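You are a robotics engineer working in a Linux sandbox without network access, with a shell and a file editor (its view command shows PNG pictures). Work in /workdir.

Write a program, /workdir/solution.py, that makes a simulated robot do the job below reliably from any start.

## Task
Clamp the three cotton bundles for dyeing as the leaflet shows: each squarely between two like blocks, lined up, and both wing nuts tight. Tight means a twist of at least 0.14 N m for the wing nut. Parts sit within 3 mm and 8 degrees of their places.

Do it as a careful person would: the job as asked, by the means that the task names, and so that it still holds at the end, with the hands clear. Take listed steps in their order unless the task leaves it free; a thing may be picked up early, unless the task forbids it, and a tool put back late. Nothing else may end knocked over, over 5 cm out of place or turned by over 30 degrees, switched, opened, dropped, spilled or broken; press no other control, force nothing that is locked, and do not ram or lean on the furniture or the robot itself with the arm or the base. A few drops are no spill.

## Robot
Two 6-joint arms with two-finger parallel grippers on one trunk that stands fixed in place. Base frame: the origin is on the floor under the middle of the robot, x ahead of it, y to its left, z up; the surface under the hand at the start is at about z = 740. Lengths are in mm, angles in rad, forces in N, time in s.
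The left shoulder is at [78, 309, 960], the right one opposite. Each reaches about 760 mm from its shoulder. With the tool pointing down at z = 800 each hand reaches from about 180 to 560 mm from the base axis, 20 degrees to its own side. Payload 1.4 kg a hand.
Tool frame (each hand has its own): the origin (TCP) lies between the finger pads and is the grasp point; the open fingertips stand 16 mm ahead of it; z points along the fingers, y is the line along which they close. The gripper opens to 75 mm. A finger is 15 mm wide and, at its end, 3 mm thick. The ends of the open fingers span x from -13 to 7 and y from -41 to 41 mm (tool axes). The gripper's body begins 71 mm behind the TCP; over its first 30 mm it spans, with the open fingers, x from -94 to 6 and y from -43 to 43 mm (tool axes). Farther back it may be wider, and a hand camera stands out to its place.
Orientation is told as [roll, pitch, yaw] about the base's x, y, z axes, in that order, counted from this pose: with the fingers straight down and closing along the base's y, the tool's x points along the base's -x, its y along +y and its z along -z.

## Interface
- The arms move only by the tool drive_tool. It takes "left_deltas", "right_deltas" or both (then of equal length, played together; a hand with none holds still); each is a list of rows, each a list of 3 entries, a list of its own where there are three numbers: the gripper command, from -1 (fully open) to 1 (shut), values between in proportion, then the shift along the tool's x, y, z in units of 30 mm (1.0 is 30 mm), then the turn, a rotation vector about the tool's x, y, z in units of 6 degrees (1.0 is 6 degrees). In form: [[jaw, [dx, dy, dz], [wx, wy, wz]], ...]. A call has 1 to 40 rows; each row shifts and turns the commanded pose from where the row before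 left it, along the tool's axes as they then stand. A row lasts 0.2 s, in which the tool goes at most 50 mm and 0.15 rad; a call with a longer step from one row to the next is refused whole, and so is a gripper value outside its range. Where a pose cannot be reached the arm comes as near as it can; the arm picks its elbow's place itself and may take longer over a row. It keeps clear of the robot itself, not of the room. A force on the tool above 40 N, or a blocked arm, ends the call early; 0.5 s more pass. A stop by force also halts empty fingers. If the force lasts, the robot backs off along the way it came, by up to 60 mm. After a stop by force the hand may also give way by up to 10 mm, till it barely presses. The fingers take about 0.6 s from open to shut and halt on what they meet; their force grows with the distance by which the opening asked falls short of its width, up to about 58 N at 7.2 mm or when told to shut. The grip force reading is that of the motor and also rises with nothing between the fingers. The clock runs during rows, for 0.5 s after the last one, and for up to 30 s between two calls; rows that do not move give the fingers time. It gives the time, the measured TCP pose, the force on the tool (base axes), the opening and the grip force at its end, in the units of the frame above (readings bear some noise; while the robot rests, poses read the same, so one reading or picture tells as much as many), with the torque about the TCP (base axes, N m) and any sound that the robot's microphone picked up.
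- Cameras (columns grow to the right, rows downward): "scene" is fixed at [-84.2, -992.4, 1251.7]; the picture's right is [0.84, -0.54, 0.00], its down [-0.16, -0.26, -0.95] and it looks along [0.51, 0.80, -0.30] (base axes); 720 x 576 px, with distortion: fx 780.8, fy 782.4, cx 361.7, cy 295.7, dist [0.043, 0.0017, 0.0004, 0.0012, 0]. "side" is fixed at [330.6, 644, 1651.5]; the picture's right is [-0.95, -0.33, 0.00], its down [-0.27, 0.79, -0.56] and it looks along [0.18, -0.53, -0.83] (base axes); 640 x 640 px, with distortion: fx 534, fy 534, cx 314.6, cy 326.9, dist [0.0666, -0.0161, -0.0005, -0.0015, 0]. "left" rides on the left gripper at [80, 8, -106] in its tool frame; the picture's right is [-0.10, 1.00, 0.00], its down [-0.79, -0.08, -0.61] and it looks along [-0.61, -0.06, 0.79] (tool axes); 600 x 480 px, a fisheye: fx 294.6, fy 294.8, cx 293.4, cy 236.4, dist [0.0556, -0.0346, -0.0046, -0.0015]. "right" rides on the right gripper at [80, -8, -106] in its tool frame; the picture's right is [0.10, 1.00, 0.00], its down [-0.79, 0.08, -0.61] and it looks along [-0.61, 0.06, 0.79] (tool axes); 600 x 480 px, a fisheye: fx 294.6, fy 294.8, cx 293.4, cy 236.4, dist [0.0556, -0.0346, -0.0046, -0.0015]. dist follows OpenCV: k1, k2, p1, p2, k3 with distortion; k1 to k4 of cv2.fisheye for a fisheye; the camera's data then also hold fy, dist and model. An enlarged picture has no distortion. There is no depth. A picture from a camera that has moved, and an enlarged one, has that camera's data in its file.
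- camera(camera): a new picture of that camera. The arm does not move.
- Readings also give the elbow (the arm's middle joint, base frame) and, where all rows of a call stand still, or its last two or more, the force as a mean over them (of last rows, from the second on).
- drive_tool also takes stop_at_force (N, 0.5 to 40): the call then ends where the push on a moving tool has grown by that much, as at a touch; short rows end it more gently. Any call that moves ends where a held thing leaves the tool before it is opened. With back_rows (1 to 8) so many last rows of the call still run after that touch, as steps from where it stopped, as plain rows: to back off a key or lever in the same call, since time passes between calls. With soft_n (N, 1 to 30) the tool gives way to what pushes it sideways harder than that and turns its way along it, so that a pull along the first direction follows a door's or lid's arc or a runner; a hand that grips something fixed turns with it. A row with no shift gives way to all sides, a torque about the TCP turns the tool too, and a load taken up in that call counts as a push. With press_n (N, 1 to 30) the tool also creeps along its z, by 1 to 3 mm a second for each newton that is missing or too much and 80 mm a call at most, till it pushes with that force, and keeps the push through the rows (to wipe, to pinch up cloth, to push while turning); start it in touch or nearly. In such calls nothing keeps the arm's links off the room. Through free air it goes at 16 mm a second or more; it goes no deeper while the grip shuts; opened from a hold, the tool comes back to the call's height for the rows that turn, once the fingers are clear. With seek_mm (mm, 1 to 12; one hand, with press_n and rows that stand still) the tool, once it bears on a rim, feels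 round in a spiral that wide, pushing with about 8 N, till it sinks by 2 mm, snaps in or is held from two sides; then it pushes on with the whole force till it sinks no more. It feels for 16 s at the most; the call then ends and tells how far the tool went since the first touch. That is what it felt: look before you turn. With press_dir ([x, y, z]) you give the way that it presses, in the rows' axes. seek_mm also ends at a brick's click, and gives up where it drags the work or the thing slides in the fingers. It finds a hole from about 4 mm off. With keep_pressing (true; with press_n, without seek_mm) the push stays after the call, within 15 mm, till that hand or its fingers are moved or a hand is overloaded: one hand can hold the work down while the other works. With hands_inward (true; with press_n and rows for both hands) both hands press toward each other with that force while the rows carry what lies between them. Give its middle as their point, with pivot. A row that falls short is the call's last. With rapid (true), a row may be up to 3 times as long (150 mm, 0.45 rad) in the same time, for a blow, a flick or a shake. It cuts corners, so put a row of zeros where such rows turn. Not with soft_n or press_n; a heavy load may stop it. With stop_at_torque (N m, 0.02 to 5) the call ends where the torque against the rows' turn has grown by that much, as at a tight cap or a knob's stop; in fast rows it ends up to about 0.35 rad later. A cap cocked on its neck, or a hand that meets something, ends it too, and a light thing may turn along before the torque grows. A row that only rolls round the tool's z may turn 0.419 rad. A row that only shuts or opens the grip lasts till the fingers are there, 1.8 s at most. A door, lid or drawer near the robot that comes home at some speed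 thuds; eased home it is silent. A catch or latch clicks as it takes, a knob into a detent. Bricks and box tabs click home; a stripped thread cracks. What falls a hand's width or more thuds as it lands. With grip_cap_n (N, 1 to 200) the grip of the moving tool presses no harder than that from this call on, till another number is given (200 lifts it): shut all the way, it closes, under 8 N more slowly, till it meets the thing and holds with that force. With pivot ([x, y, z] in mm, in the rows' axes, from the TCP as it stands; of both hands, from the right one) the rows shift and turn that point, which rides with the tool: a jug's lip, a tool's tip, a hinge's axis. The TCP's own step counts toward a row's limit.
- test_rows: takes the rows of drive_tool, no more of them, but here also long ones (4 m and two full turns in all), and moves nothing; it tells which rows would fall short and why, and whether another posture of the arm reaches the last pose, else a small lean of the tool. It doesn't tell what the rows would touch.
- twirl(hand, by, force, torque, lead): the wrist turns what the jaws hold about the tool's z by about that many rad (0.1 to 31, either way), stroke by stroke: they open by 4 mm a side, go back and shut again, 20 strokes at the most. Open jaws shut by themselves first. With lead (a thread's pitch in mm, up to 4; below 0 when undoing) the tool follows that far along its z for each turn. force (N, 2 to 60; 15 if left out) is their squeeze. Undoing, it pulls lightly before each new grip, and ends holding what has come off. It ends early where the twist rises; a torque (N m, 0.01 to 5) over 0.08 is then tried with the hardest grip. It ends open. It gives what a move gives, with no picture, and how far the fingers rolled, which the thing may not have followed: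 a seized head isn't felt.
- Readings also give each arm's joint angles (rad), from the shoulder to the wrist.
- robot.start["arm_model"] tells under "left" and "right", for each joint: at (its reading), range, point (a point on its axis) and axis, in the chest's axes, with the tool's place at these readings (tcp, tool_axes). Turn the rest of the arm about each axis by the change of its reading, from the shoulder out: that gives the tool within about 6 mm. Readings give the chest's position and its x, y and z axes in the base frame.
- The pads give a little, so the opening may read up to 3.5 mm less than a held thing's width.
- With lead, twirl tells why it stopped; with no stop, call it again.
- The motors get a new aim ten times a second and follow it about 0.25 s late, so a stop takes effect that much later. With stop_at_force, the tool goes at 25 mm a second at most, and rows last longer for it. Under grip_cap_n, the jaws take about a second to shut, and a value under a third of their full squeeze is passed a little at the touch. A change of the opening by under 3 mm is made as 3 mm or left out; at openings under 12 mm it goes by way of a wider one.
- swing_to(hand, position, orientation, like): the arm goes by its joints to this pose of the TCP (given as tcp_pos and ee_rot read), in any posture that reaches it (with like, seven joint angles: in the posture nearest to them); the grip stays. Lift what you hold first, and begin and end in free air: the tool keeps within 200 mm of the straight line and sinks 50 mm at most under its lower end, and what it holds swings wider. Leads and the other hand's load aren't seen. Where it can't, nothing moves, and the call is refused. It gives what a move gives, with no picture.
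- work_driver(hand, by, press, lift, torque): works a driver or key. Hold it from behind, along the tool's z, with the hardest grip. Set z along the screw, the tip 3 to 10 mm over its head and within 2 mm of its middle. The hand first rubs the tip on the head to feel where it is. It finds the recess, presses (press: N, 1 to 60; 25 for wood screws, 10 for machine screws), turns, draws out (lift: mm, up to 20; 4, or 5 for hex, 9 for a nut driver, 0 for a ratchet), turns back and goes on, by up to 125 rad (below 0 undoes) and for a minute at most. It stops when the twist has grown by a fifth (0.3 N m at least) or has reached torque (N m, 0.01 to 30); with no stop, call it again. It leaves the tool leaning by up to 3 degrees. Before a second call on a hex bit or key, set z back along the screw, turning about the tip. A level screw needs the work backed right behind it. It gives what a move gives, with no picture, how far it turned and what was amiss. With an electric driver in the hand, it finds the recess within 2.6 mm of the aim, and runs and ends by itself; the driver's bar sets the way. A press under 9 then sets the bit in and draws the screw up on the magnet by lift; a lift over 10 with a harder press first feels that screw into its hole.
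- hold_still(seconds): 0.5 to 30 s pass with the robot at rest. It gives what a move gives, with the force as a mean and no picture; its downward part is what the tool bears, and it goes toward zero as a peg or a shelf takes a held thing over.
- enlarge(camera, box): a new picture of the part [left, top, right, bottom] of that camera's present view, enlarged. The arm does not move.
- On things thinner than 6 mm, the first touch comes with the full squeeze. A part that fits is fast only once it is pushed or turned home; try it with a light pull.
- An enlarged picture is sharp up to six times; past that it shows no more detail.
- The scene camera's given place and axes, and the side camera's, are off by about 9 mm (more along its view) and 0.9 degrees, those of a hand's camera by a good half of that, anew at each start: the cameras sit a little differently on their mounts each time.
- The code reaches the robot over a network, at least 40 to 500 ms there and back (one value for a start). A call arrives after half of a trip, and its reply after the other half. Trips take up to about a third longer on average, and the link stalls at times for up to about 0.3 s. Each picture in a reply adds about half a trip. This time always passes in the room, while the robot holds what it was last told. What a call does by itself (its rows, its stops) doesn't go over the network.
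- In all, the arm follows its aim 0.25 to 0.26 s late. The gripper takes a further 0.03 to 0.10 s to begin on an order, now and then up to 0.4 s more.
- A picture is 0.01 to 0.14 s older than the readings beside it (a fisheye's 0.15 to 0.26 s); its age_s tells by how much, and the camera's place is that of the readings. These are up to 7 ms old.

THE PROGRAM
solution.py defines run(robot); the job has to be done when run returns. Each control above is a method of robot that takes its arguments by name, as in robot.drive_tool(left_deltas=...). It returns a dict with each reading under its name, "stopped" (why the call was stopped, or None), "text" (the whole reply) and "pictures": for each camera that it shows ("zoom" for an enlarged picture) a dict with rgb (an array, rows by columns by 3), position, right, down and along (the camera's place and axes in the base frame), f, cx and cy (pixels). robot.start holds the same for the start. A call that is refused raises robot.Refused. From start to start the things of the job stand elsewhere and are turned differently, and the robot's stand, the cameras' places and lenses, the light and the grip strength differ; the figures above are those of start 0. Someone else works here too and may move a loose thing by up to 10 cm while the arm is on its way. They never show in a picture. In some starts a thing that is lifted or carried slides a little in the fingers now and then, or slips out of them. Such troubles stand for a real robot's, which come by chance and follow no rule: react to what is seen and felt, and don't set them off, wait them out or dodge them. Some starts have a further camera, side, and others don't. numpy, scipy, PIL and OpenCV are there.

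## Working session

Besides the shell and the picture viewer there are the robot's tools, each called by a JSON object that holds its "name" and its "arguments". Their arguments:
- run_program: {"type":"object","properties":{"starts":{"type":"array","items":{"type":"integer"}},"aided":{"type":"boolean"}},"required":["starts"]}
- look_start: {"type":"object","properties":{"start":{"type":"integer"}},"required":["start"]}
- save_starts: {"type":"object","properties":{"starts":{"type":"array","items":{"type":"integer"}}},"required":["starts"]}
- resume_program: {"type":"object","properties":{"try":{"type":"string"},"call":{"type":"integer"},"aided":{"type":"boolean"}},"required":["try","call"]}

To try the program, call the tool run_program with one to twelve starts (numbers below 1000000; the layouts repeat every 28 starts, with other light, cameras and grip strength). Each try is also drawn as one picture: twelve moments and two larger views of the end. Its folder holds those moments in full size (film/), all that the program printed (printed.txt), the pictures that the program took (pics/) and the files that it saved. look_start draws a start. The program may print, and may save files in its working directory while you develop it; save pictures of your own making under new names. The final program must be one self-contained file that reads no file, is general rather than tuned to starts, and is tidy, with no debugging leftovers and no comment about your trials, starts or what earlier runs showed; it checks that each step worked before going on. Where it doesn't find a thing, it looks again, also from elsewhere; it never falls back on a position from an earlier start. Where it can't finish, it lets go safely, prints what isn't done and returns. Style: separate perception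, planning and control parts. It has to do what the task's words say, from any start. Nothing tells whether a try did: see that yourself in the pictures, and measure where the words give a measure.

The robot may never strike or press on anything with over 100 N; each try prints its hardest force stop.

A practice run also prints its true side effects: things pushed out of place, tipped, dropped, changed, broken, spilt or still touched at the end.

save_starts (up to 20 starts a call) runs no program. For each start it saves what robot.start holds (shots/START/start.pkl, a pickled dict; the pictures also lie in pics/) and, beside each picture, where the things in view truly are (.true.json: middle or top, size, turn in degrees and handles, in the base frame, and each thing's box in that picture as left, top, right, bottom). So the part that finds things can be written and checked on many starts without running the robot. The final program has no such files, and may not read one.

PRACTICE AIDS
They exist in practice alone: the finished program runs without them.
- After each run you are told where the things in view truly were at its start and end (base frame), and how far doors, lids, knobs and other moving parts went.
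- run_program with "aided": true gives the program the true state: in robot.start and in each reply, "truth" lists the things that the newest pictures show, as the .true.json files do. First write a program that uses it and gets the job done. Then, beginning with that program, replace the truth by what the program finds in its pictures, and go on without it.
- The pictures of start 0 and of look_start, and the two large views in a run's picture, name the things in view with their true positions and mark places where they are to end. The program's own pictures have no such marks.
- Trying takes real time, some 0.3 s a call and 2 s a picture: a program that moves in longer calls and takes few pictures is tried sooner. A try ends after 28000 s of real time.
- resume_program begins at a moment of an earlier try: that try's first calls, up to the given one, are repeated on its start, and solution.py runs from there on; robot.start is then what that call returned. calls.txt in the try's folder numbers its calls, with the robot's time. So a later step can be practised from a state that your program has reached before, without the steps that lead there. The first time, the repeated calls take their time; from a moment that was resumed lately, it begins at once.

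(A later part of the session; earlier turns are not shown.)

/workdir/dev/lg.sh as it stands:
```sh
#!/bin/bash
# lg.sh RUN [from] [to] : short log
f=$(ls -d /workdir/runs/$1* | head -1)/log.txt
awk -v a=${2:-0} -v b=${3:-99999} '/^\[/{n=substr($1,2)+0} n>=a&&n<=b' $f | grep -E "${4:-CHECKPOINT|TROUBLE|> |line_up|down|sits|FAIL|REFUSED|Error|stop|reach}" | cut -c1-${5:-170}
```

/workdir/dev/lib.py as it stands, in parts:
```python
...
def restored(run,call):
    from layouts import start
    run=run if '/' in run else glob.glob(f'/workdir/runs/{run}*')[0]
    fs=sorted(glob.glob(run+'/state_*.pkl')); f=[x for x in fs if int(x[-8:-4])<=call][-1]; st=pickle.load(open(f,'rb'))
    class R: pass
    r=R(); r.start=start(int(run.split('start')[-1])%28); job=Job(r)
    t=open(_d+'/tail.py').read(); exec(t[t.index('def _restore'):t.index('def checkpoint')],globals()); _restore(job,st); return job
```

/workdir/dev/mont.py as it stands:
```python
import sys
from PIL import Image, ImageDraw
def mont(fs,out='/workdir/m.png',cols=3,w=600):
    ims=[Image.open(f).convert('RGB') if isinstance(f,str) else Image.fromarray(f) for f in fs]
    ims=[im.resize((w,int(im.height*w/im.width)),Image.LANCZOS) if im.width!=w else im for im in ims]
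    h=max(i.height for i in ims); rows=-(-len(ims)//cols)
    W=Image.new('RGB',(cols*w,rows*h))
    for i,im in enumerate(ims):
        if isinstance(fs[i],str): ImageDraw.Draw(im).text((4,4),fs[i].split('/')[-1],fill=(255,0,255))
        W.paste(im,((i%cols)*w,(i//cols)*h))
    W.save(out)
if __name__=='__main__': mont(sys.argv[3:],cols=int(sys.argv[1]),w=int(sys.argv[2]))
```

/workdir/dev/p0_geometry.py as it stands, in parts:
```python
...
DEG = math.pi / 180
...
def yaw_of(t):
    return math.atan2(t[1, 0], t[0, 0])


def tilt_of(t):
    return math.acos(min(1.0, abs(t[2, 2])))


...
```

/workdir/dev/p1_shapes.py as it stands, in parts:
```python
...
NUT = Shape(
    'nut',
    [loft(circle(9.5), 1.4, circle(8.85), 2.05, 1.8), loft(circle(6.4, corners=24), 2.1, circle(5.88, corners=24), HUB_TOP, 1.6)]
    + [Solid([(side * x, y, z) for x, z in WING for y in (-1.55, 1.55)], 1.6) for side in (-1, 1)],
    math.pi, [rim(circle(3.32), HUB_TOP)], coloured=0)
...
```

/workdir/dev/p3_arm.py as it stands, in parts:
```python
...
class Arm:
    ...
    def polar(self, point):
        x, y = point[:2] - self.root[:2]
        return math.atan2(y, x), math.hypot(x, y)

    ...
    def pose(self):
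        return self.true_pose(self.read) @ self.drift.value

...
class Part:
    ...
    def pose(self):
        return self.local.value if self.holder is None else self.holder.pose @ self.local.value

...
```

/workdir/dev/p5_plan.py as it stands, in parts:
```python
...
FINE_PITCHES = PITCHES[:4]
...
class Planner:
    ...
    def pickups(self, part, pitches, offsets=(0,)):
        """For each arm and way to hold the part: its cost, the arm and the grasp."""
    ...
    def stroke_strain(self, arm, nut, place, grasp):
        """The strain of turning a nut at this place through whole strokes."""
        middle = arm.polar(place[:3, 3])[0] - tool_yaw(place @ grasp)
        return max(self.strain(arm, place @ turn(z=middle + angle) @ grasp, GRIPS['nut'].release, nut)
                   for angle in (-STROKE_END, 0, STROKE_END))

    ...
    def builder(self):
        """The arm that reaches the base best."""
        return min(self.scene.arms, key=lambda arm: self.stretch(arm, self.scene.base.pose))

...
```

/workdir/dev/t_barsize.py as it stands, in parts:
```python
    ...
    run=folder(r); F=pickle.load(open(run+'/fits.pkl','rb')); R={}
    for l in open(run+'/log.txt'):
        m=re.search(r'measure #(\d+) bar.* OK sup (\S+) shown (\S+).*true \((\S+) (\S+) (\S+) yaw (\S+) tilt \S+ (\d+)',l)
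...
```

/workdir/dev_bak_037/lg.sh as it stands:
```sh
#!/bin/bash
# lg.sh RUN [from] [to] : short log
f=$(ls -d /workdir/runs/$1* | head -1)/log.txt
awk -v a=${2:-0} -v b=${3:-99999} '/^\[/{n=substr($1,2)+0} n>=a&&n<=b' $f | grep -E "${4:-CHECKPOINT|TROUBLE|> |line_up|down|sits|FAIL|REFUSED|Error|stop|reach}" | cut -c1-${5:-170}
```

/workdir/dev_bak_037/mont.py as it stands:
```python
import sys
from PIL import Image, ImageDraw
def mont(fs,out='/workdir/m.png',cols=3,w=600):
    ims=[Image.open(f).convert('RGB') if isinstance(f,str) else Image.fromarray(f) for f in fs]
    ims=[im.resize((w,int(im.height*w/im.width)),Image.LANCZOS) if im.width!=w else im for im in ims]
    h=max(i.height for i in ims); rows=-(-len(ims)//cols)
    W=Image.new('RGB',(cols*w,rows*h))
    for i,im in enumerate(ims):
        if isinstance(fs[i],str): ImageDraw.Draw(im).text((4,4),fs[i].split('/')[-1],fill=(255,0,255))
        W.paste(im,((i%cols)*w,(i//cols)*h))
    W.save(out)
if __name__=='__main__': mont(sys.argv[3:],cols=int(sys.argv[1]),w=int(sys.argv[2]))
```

{"name": "run_program", "arguments": {"starts": [0,1,4], "aided": true}}

```text
start 0: the program ran to its end; ended at 491 s after 283 calls; force stops 0; side effects: none; picture: runs/038_start0/film.png
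truly, at the start (base frame, mm): dye clamp base middle [471.0, 164.0, 784.0], turned 112.0 degrees; round resist block middle [446.0, 381.0, 748.0], turned -107.0 degrees; round resist block middle [591.0, 423.0, 748.0], turned -81.0 degrees; folded cotton bundle middle [555.0, -46.0, 750.0], turned -11.0 degrees; square resist block middle [373.0, 444.0, 748.0], turned -38.0 degrees; square resist block middle [584.0, 513.0, 748.0], turned -95.0 degrees; folded cotton bundle middle [499.0, -128.0, 750.0], turned -88.0 degrees; triangle resist block middle [433.0, 502.0, 748.0], turned -84.0 degrees; triangle resist block middle [624.0, 249.0, 748.0], turned -71.0 degrees; folded cotton bundle middle [565.0, -320.0, 750.0], turned -94.0 degrees; clamp bar middle [661.0, -140.0, 746.0], turned 95.0 degrees; wing nut middle [393.0, -43.0, 750.0], turned 12.0 degrees; wing nut middle [355.0, -219.0, 750.0], turned -27.0 degrees
truly, at the end (base frame, mm): dye clamp base middle [427.0, 203.0, 784.0], turned 116.0 degrees; round resist block middle [461.0, 135.0, 760.0], turned 174.0 degrees; round resist block middle [460.0, 135.0, 796.0], turned -116.0 degrees; folded cotton bundle middle [393.0, 272.0, 778.0], turned -64.0 degrees; square resist block middle [427.0, 202.0, 760.0], turned -64.0 degrees; square resist block middle [427.0, 202.0, 796.0], turned -64.0 degrees; folded cotton bundle middle [461.0, 135.0, 778.0], turned -64.0 degrees; triangle resist block middle [402.0, 269.0, 760.0], turned -124.0 degrees; triangle resist block middle [402.0, 269.0, 796.0], turned -125.0 degrees; folded cotton bundle middle [427.0, 203.0, 778.0], turned -64.0 degrees; clamp bar middle [661.0, -140.0, 746.0], turned 95.0 degrees; wing nut middle [393.0, -43.0, 750.0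], turned 12.0 degrees; wing nut middle [355.0, -219.0, 750.0], turned -27.0 degrees; centre medallion middle [455.0, -715.0, 744.0], turned -90.0 degrees; red fabric petal middle [401.0, -815.0, 746.0], turned -88.0 degrees
ro(-0 -1|-0) sq(-1 0|0) tr(-0 1|-0) bu(-0 -1|0) bu(-0 0|0) bu(1 0|0) ro(0 0|0) sq(-1 0|0) tr(-0 1|-1)
calls 283 sim 490.7 cpu 82 missing []

start 1: the program ran to its end; ended at 684 s after 360 calls; force stops 0; side effects: none; picture: runs/038_start1/film.png
truly, at the start (base frame, mm): dye clamp base middle [596.0, -214.0, 784.0], turned -74.0 degrees; round resist block middle [405.0, 373.0, 748.0], turned -85.0 degrees; round resist block middle [464.0, 436.0, 748.0], turned -112.0 degrees; folded cotton bundle middle [456.0, -95.0, 750.0], turned -14.0 degrees; square resist block middle [317.0, 445.0, 748.0], turned -75.0 degrees; square resist block middle [479.0, 568.0, 748.0], turned 135.0 degrees; folded cotton bundle middle [441.0, -198.0, 750.0], turned -99.0 degrees; triangle resist block middle [329.0, 545.0, 748.0], turned -87.0 degrees; triangle resist block middle [352.0, 297.0, 748.0], turned -97.0 degrees; folded cotton bundle middle [402.0, -313.0, 750.0], turned -114.0 degrees; clamp bar middle [585.0, 261.0, 746.0], turned 90.0 degrees; wing nut middle [297.0, -98.0, 750.0], turned -144.0 degrees; wing nut middle [358.0, -92.0, 750.0], turned -89.0 degrees
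truly, at the end (base frame, mm): dye clamp base middle [481.0, -215.0, 784.0], turned -73.0 degrees; round resist block middle [459.0, -142.0, 760.0], turned 63.0 degrees; round resist block middle [458.0, -143.0, 796.0], turned 178.0 degrees; folded cotton bundle middle [460.0, -142.0, 778.0], turned 17.0 degrees; square resist block middle [481.0, -216.0, 760.0], turned 107.0 degrees; square resist block middle [481.0, -215.0, 796.0], turned -73.0 degrees; folded cotton bundle middle [480.0, -215.0, 778.0], turned -73.0 degrees; triangle resist block middle [505.0, -288.0, 796.0], turned -73.0 degrees; triangle resist block middle [495.0, -285.0, 760.0], turned 47.0 degrees; folded cotton bundle middle [503.0, -288.0, 778.0], turned -162.0 degrees; clamp bar middle [585.0, 261.0, 746.0], turned 90.0 degrees; wing nut middle [297.0, -98.0, 750.0], turned -144.0 degrees; wing nut middle [358.0, -92.0, 750.0], turned -89.0 degrees; centre medallion middle [405.0, -715.0, 744.0], turned -90.0 degrees; red fabric petal middle [351.0, -815.0, 746.0], turned -88.0 degrees
ro(-0 0|-0) sq(1 -0|0) tr(0 0|0) bu(0 1|0) bu(-0 -1|0) bu(0 -0|1) ro(0 -1|0) sq(0 0|0) tr(1 -1|0)
calls 360 sim 683.6 cpu 98 missing []

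start 4: the program ran to its end; ended at 542 s after 313 calls; force stops 0; side effects: none; picture: runs/038_start4/film.png
truly, at the start (base frame, mm): dye clamp base middle [475.0, 152.0, 784.0], turned -74.0 degrees; round resist block middle [421.0, 408.0, 748.0], turned -65.0 degrees; round resist block middle [487.0, 374.0, 748.0], turned -110.0 degrees; folded cotton bundle middle [708.0, 17.0, 750.0], turned -122.0 degrees; square resist block middle [398.0, 480.0, 748.0], turned 69.0 degrees; square resist block middle [574.0, 513.0, 748.0], turned -88.0 degrees; folded cotton bundle middle [612.0, -104.0, 750.0], turned -14.0 degrees; triangle resist block middle [470.0, 595.0, 748.0], turned -88.0 degrees; triangle resist block middle [623.0, 329.0, 748.0], turned -105.0 degrees; folded cotton bundle middle [557.0, -210.0, 750.0], turned -127.0 degrees; clamp bar middle [701.0, 370.0, 746.0], turned 86.0 degrees; wing nut middle [418.0, -95.0, 750.0], turned -155.0 degrees; wing nut middle [467.0, -147.0, 750.0], turned -55.0 degrees
truly, at the end (base frame, mm): dye clamp base middle [422.0, 169.0, 784.0], turned -87.0 degrees; round resist block middle [417.0, 246.0, 796.0], turned -84.0 degrees; round resist block middle [417.0, 245.0, 760.0], turned 176.0 degrees; folded cotton bundle middle [427.0, 94.0, 778.0], turned -177.0 degrees; square resist block middle [422.0, 169.0, 760.0], turned 3.0 degrees; square resist block middle [421.0, 169.0, 796.0], turned -87.0 degrees; folded cotton bundle middle [421.0, 168.0, 778.0], turned 93.0 degrees; triangle resist block middle [420.0, 88.0, 760.0], turned 154.0 degrees; triangle resist block middle [430.0, 92.0, 796.0], turned -87.0 degrees; folded cotton bundle middle [417.0, 245.0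, 778.0], turned 94.0 degrees; clamp bar middle [701.0, 370.0, 746.0], turned 86.0 degrees; wing nut middle [418.0, -95.0, 750.0], turned -155.0 degrees; wing nut middle [467.0, -147.0, 750.0], turned -55.0 degrees; centre medallion middle [505.0, -665.0, 744.0], turned -90.0 degrees; red fabric petal middle [451.0, -765.0, 746.0], turned -88.0 degrees
ro(-0 -1|-0) sq(0 0|0) tr(-1 1|1) bu(-0 -1|1) bu(1 -1|0) bu(-1 1|-0) ro(-1 -1|-0) sq(-0 -1|0) tr(1 2|0)
calls 313 sim 541.4 cpu 102 missing []
```

```bash
cd /workdir/dev; for r in 038_start0 038_start1 038_start4; do echo $r; ./lg.sh $r 0 999 "TROUBLE|sits|  down|\] true|> bring" 110 | awk '{$2=""; print}' | cut -c1-100; done | head -110
```

```text
038_start0
[52  down (-1.0 -0.3 -0.8|-0.2 0.2 -0.1)
[56  sits lower round block (-0.5 -0.2 -1.2|1.0 0.8 -0.1)
[58  TROUBLE in take the square has moved
[58  TROUBLE in fill the square has moved
[83  down (-0.1 -0.4 0.3|0.1 -0.1 -0.2)
[87  sits lower square block (-0.5 -0.2 0.1|-0.4 1.0 -0.3)
[112  down (-0.1 0.1 0.5|0.3 -0.2 -0.0)
[116  sits lower triangle block (0.2 -0.6 0.4|-1.0 0.0 -0.4)
[116  > bring bundle6
[147  down (-0.0 0.3 1.2|0.1 -0.0 -0.0)
[151  sits bundle on the round block (0.1 -0.4 0.1|0.1 0.2 0.1)
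[151  > bring bundle7
[181  down (0.0 0.2 0.9|-0.0 -0.1 -0.1)
[185  sits bundle on the square block (-0.3 0.1 0.1|-0.0 -0.1 -0.3)
[185  > bring bundle8
[216  down (0.3 0.2 2.0|-0.1 -0.3 0.0)
[220  sits bundle on the triangle block (0.1 0.4 -0.0|0.1 0.0 0.2)
[235  down (0.5 0.4 0.8|-0.6 -0.0 -0.1)
[239  sits upper round block (1.0 0.5 -0.0|0.0 0.1 -0.1)
[254  down (-0.6 0.0 1.6|0.5 0.2 0.7)
[258  sits upper square block (-0.1 -0.2 0.0|0.0 0.0 0.3)
[276  down (-0.1 0.4 2.4|0.0 0.0 -0.0)
[280  sits upper triangle block (0.1 0.3 -0.1|-0.1 0.1 -0.8)
[283  true lower round block [-0. -0.7 0. ] est (0.5 0.2 -0.2|-0.2 0.2 0.1)
[283  true lower square block [-0.9 0.4 0. ] est (-0.4 -0.3 0.1|-0.1 0.1 -0.1)
[283  true lower triangle block [-0.3 0.7 0. ] est (-0.1 -0.4 -0.1|0.2 -0.0 -0.6)
[283  true bundle on the round block [-0. -0.7 0. ] est (0.1 -0.2 0.1|-0.2 -0.3 0.3)
[283  true bundle on the square block [-0. 0. 0.] est (0.3 0.3 0.5|-0.1 -0.3 -0.3)
[283  true bundle on the triangle block [0.9 0.3 0. ] est (-0.1 0.7 0.4|0.0 -0.1 0.0)
[283  true upper round block [0.4 0.1 0. ] est (0.6 0.4 -0.4|-0.0 0.5 0.0)
[283  true upper square block [-0.9 0.4 0. ] est (-0.5 -0.3 0.2|-0.3 0.0 0.1)
[283  true upper triangle block [-0.3 0.6 0. ] est (0.1 0.3 -0.1|-0.1 0.1 -0.8)
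038_start1
[18  > bring bundle7
[28  > bring bundle8
[48  > bring round0
[87  down (0.2 0.5 -0.4|0.1 -0.4 -0.1)
[91  sits lower round block (-0.1 -0.3 0.3|-1.8 1.2 -0.2)
[91  > bring square1
[119  down (0.1 0.1 0.8|-0.1 -0.0 -0.2)
[123  sits lower square block (0.2 0.3 0.6|-0.3 -1.1 0.2)
[123  > bring triangle5
[156  down (0.1 0.2 0.8|0.1 -0.3 -0.3)
[160  sits lower triangle block (0.0 0.6 0.7|-0.7 -0.4 -0.0)
[187  down (1.1 -1.1 1.1|-0.3 0.0 0.1)
[191  sits bundle on the round block (0.6 -1.1 -0.0|-0.1 -0.2 0.2)
[208  down (0.2 0.2 1.2|0.0 -0.2 0.0)
[212  sits bundle on the square block (0.1 1.0 -0.0|-0.2 0.1 0.0)
[227  down (-0.6 0.2 2.3|0.4 0.1 -0.1)
[231  sits bundle on the triangle block (-0.2 0.2 -0.0|0.1 0.1 0.8)
[231  > bring round3
[269  down (-0.4 -0.2 2.9|0.1 -0.3 0.1)
[273  sits upper round block (-0.2 -1.3 -0.0|-0.1 0.1 -0.1)
[273  > bring square4
[307  down (-0.3 -0.3 0.7|0.3 -0.2 -0.1)
[311  sits upper square block (0.0 -0.4 -0.0|-0.0 -0.1 -0.2)
[311  > bring triangle2
[353  down (-0.7 -0.3 1.0|0.2 -0.1 -0.1)
[357  sits upper triangle block (-0.6 -0.2 0.0|0.0 -0.0 -0.0)
[360  true lower round block [-0.2 0.3 0. ] est (-0.6 0.1 0.0|0.0 -0.2 0.1)
[360  true lower square block [ 1. -0.3 0. ] est (-0.0 0.3 0.0|0.1 -0.1 0.1)
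[360  true lower triangle block [0.4 0. 0. ] est (0.1 0.5 0.0|-0.1 0.1 0.1)
[360  true bundle on the round block [0. 1.3 0. ] est (0.0 -1.4 0.2|0.0 -0.2 0.3)
[360  true bundle on the square block [-0.3 -1. 0. ] est (-0.0 1.2 0.3|-0.3 0.1 -0.0)
[360  true bundle on the triangle block [ 0.2 -0.3 0. ] est (0.3 0.1 0.1|0.9 0.2 0.8)
[360  true upper round block [ 0.4 -0.9 0. ] est (0.0 -1.1 0.1|0.5 0.5 -0.0)
[360  true upper square block [0. 0. 0.] est (0.1 -0.3 -0.1|-0.2 0.3 0.1)
[360  true upper triangle block [ 0.8 -0.6 0. ] est (-0.6 -0.2 0.0|0.0 -0.0 -0.0)
038_start4
[52  down (-0.3 0.0 -0.3|-0.1 0.1 0.1)
[56  sits lower round block (-0.4 0.2 -0.3|1.3 0.5 0.1)
[81  down (0.4 -0.0 0.2|0.1 0.1 -0.4)
[85  sits lower square block (-0.1 -0.2 0.3|0.0 0.1 -0.5)
[107  down (0.7 -0.4 1.4|0.3 0.1 -0.1)
[111  sits lower triangle block (0.2 0.1 0.7|0.8 -1.8 0.3)
[111  > bring bundle6
[138  down (-0.2 0.4 1.9|-0.0 -0.1 0.3)
[142  sits bundle on the round block (-0.2 -0.0 0.0|0.7 0.1 0.4)
[142  > bring bundle7
[177  down (0.1 -0.5 0.7|-0.1 0.1 -0.3)
[181  sits bundle on the square block (0.1 -0.9 -0.0|0.2 -0.0 -0.4)
[181  > bring bundle8
[219  down (-0.4 -1.0 2.2|-0.3 -0.1 -0.0)
[223  sits bundle on the triangle block (0.1 -0.6 -0.0|0.2 0.0 -0.6)
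[253  down (0.7 -1.1 2.4|0.1 -0.3 0.0)
[257  sits upper round block (0.3 -1.1 -0.0|0.1 -0.2 -0.2)
[287  down (-0.9 -0.2 2.3|-0.2 0.1 -0.3)
[291  sits upper square block (-0.7 -0.3 0.0|-0.0 0.1 -1.0)
[306  down (-0.1 -0.7 1.5|0.1 0.1 -0.0)
[310  sits upper triangle block (-0.1 -1.5 0.0|-0.0 -0.0 -0.5)
[313  true lower round block [-0.2 -1. 0. ] est (-0.1 0.4 -0.0|-0.1 -0.1 0.1)
[313  true lower square block [0. 0. 0.] est (-0.2 -0.2 0.0|0.0 -0.0 -0.5)
[313  true lower triangle block [-0.7 0.8 0. ] est (0.2 -0.4 -0.1|0.1 -0.0 0.0)
[313  true bundle on the round block [-0.2 -1. 0. ] est (-0.1 0.7 -0.0|0.2 -0.2 0.3)
[313  true bundle on the square block [ 0.9 -1.1 0. ] est (0.4 -1.3 0.5|0.1 0.2 -0.3)
[313  true bundle on the triangle block [-0.8 1.1 0. ] est (0.5 -0.6 0.4|0.6 0.8 -0.9)
[313  true upper round block [-1.2 -1. 0. ] est (0.6 -1.1 -0.1|-0.2 0.2 -0.1)
[313  true upper square block [-0.1 -1. 0. ] est (-0.9 -0.5 -0.1|-0.2 -0.1 -1.1)
[313  true upper triangle block [1.3 1.7 0. ] est (-0.1 -1.5 0.0|-0.0 -0.0 -0.5)
```

```bash
cd /workdir/dev; ./lg.sh 037_start1 330 999 "CHECKPOINT|TROUBLE|> " | head -50; cat > t_nut.py <<'EOF'
from lib import *
run,call=sys.argv[1],int(sys.argv[2])
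job=restored(run,call); P=job.planner
print('base',job.base.position,yaw_of(job.base.pose)/DEG,'builder',P.builder().name)
for i,p in enumerate(job.scene.parts):
    if p.shape is NUT and p.holder is None:
        print(i,p.position,yaw_of(p.pose)/DEG,[a.polar(p.position) for a in job.scene.arms])
        for slot in job.slots[-2:]:
            goal=job.base.pose@slot.place
            print(slot.label,goal[:3,3],[a.polar(goal[:3,3]) for a in job.scene.arms])
            for cost,arm,grasp in P.pickups(p,FINE_PITCHES): print('  ',arm.name,'%.1f'%cost,'%.0f'%(tilt_of(grasp)/DEG),'%.1f'%P.stroke_strain(arm,p,goal,grasp))
EOF
```

```text
[330 629s] CHECKPOINT fill upper triangle block
[330 629s] > take triangle2 right
[337 648s] > insert triangle2 upper triangle block
[357 670s] CHECKPOINT fill bar
[357 670s] > bring bar9 
[357 670s] CHECKPOINT draw_in bar9  
[373 706s] CHECKPOINT fill bar
[373 706s] > bring bar9 
[373 706s] > take bar9 left
[378 719s] > set_down bar9 
[383 732s] CHECKPOINT fill bar
[383 732s] > take bar9 right
[392 756s] > fit_bar bar9 bar
[449 854s] CHECKPOINT fill wing nut by the round blocks
[449 854s] > take nut11 right
[457 877s] > start_nut nut11 wing nut by the round blocks
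[480 909s] CHECKPOINT fill wing nut by the triangle blocks
[480 909s] > bring nut12 
[480 909s] > take nut12 right
[486 922s] > set_down nut12 
[491 931s] CHECKPOINT fill wing nut by the triangle blocks
[491 931s] > bring nut12 
[491 931s] > take nut12 right
[497 940s] > set_down nut12 
[502 948s] CHECKPOINT fill wing nut by the triangle blocks
[502 948s] > bring nut12 
[502 948s] > take nut12 right
[508 957s] > set_down nut12 
[513 965s] CHECKPOINT fill wing nut by the triangle blocks
[513 965s] > bring nut12 
[513 965s] > take nut12 right
[519 974s] > set_down nut12 
[524 982s] CHECKPOINT fill wing nut by the triangle blocks
[524 982s] > take nut12 right
[531 991s] > start_nut nut12 wing nut by the triangle blocks
[548 1018s] CHECKPOINT tighten wing nut by the round blocks
[681 1327s] CHECKPOINT tighten wing nut by the triangle blocks
[794 1614s] CHECKPOINT end
```

```bash
cd /workdir/dev; export OMP_NUM_THREADS=1; for c in 480 491 502 524; do python t_nut.py 037_start1 $c; done
```

```text
base [ 487.27 -211.45  738.43] -69.83610179123743 builder right
12 [354.1  -91.04 739.78] 91.68505370493688 [(-0.9259455728121397, 489.2942659361704), (0.6177379125557048, 360.78009933221614)]
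wing nut by the round blocks [443.16 -89.65 815.2 ] [(-0.793794856997631, 546.4789004341859), (0.5020648087852244, 437.1032916987298)]
   left 0.6 24 236.0
   right 0.5 24 0.9
wing nut by the triangle blocks [ 532.78 -333.71  813.65] [(-0.9298246396189898, 790.6404762764284), (-0.07118134393494692, 473.9831575837707)]
   left 0.6 24 236.0
   right 0.5 24 204.1
base [ 486.61 -212.2   738.49] -70.06549579023932 builder right
12 [ 340.85 -119.56  740.  ] 122.80954307546376 [(-0.9809072547866945, 504.8786557705112), (0.5710837711367743, 333.82033120694746)]
wing nut by the round blocks [442.92 -90.23 815.24] [(-0.794854930381674, 546.7275415267052), (0.501157019729213, 436.61308687191)]
   left 1.4 14 236.0
   left 1.2 3 236.0
   left 1.0 24 236.0
   left 1.6 8 236.0
   right 0.4 24 0.9
wing nut by the triangle blocks [ 531.57 -334.65  813.73] [(-0.9317695331721074, 790.6681164870228), (-0.07334840322825936, 472.8373315316209)]
   left 1.4 14 236.0
   left 1.2 3 236.0
   left 1.0 24 236.0
   left 1.6 8 236.0
   right 0.4 24 203.3
base [ 486.21 -212.03  738.61] -70.16504499728133 builder right
12 [ 340.   -121.26  740.  ] 122.47362631103373 [(-0.9841776015041207, 505.82909321493474), (0.5681376088220739, 332.1856531410682)]
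wing nut by the round blocks [442.75 -89.97 815.35] [(-0.7947364702845086, 546.4202027205195), (0.5018747968911302, 436.5921057681899)]
   left 1.2 3 236.0
   left 1.1 24 236.0
   left 1.6 8 236.0
   right 0.4 24 0.9
wing nut by the triangle blocks [ 530.97 -334.54  813.86] [(-0.9322889860651813, 790.2250455524734), (-0.07320632316096938, 472.23700122475105)]
   left 1.2 3 236.0
   left 1.1 24 236.0
   left 1.6 8 236.0
   right 0.4 24 203.1
base [ 485.8  -211.87  738.8 ] -70.25853378946252 builder right
12 [ 341.01 -121.05  740.  ] 122.36043234395399 [(-0.9822827398241534, 506.2118459388617), (0.5670448560317395, 333.151945602762)]
wing nut by the round blocks [442.61 -89.72 815.54] [(-0.7945999207949601, 546.1441232162621), (0.5025297926667469, 436.58923607092754)]
   left 1.4 14 236.0
   left 1.3 3 236.0
   left 1.1 24 236.0
   left 1.7 8 236.0
   right 0.8 14 0.8
   right 0.4 24 1.0
wing nut by the triangle blocks [ 530.43 -334.43  814.06] [(-0.9327576113360384, 789.8188747856061), (-0.07306662873358893, 471.69138797836297)]
   left 1.4 14 236.0
   left 1.3 3 236.0
   left 1.1 24 236.0
   left 1.7 8 236.0
   right 0.8 14 0.9
   right 0.4 24 202.3
```

```bash
cd /workdir/runs; for d in 0*; do grep -H -E "TROUBLE in (fill|position_base|tighten)" $d/log.txt 2>/dev/null; done | sed 's/\/log.txt//' | awk '{$2="";$3="";$4="";print}' | cut -c1-120 | tail -70
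```

```text
011_start13:[220    fill the triangle has moved
011_start21:[26    fill the arm did not get there
011_start21:[39    fill the arm did not get there
011_start21:[52    fill the arm did not get there
011_start21:[65    fill the arm did not get there
011_start21:[144    fill the base is not where it was
011_start21:[160    fill the base is not where it was
011_start21:[233    fill the base is not where it was
011_start21:[247    fill the base is not where it was
011_start21:[261    fill the base is not where it was
011_start21:[275    fill the base is not where it was
011_start21:[289    fill the base is not where it was
011_start21:[303    fill the base is not where it was
011_start21:[319    fill the base is not where it was
011_start21:[333    fill the base is not where it was
011_start21:[347    fill the base is not where it was
011_start21:[362    fill the base is not where it was
013_start21:[29    fill the arm did not get there
013_start21:[41    fill the arm did not get there
013_start21:[53    fill the arm did not get there
013_start21:[65    fill the arm did not get there
013_start5:[26    fill the arm did not get there
013_start5:[61    fill the fingers missed the square
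013_start5:[95    fill the arm did not get there
013_start5:[107    fill the arm did not get there
013_start9:[235    fill no way to move the bar
013_start9:[235    fill no way to move the bar
013_start9:[235    fill no way to move the bar
013_start9:[235    fill no way to move the bar
015_start21:[242    fill no way to move the bar
015_start21:[242    fill no way to move the bar
015_start21:[242    fill no way to move the bar
015_start21:[242    fill no way to move the bar
015_start5:[66    fill the fingers missed the triangle
015_start5:[73    fill the fingers missed the triangle
015_start5:[80    fill the fingers missed the triangle
015_start5:[87    fill the fingers missed the triangle
015_start9:[33    fill the round has moved
015_start9:[224    fill no way to move the bar
015_start9:[224    fill no way to move the bar
015_start9:[224    fill no way to move the bar
015_start9:[224    fill no way to move the bar
016_start21:[271    fill the base is not where it was
016_start21:[288    fill the base is not where it was
016_start21:[305    fill the base is not where it was
016_start21:[322    fill the base is not where it was
016_start5:[273    fill the base is not where it was
016_start5:[290    fill the base is not where it was
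016_start5:[307    fill the base is not where it was
016_start5:[324    fill the base is not where it was
016_start9:[111    fill the bundle has moved
016_start9:[268    fill the base is not where it was
016_start9:[285    fill the base is not where it was
016_start9:[302    fill the base is not where it was
016_start9:[319    fill the base is not where it was
018_start5:[344    fill the bar does not go over the studs
018_start5:[441    fill the bar does not go over the studs
018_start5:[539    fill the bar does not go over the studs
018_start5:[632    fill the bar does not go over the studs
019_start9:[318    fill the bar is not where it was
032_start13:[356    fill the base is not where it was
032_start16:[51    fill the fingers missed the square
032_start16:[54    fill the square is not where it was
032_start16:[383    fill the base is not where it was
032_start7:[352    fill the base is not where it was
032_start7:[367    fill the base is not where it was
032_start7:[382    fill the base is not where it was
032_start7:[421    fill the base is not where it was
037_start0:[277    fill stopped in row 9 (right hand): the held thing left the tool; the commanded pose is now the measu
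038_start0:[58    fill the square has moved
```

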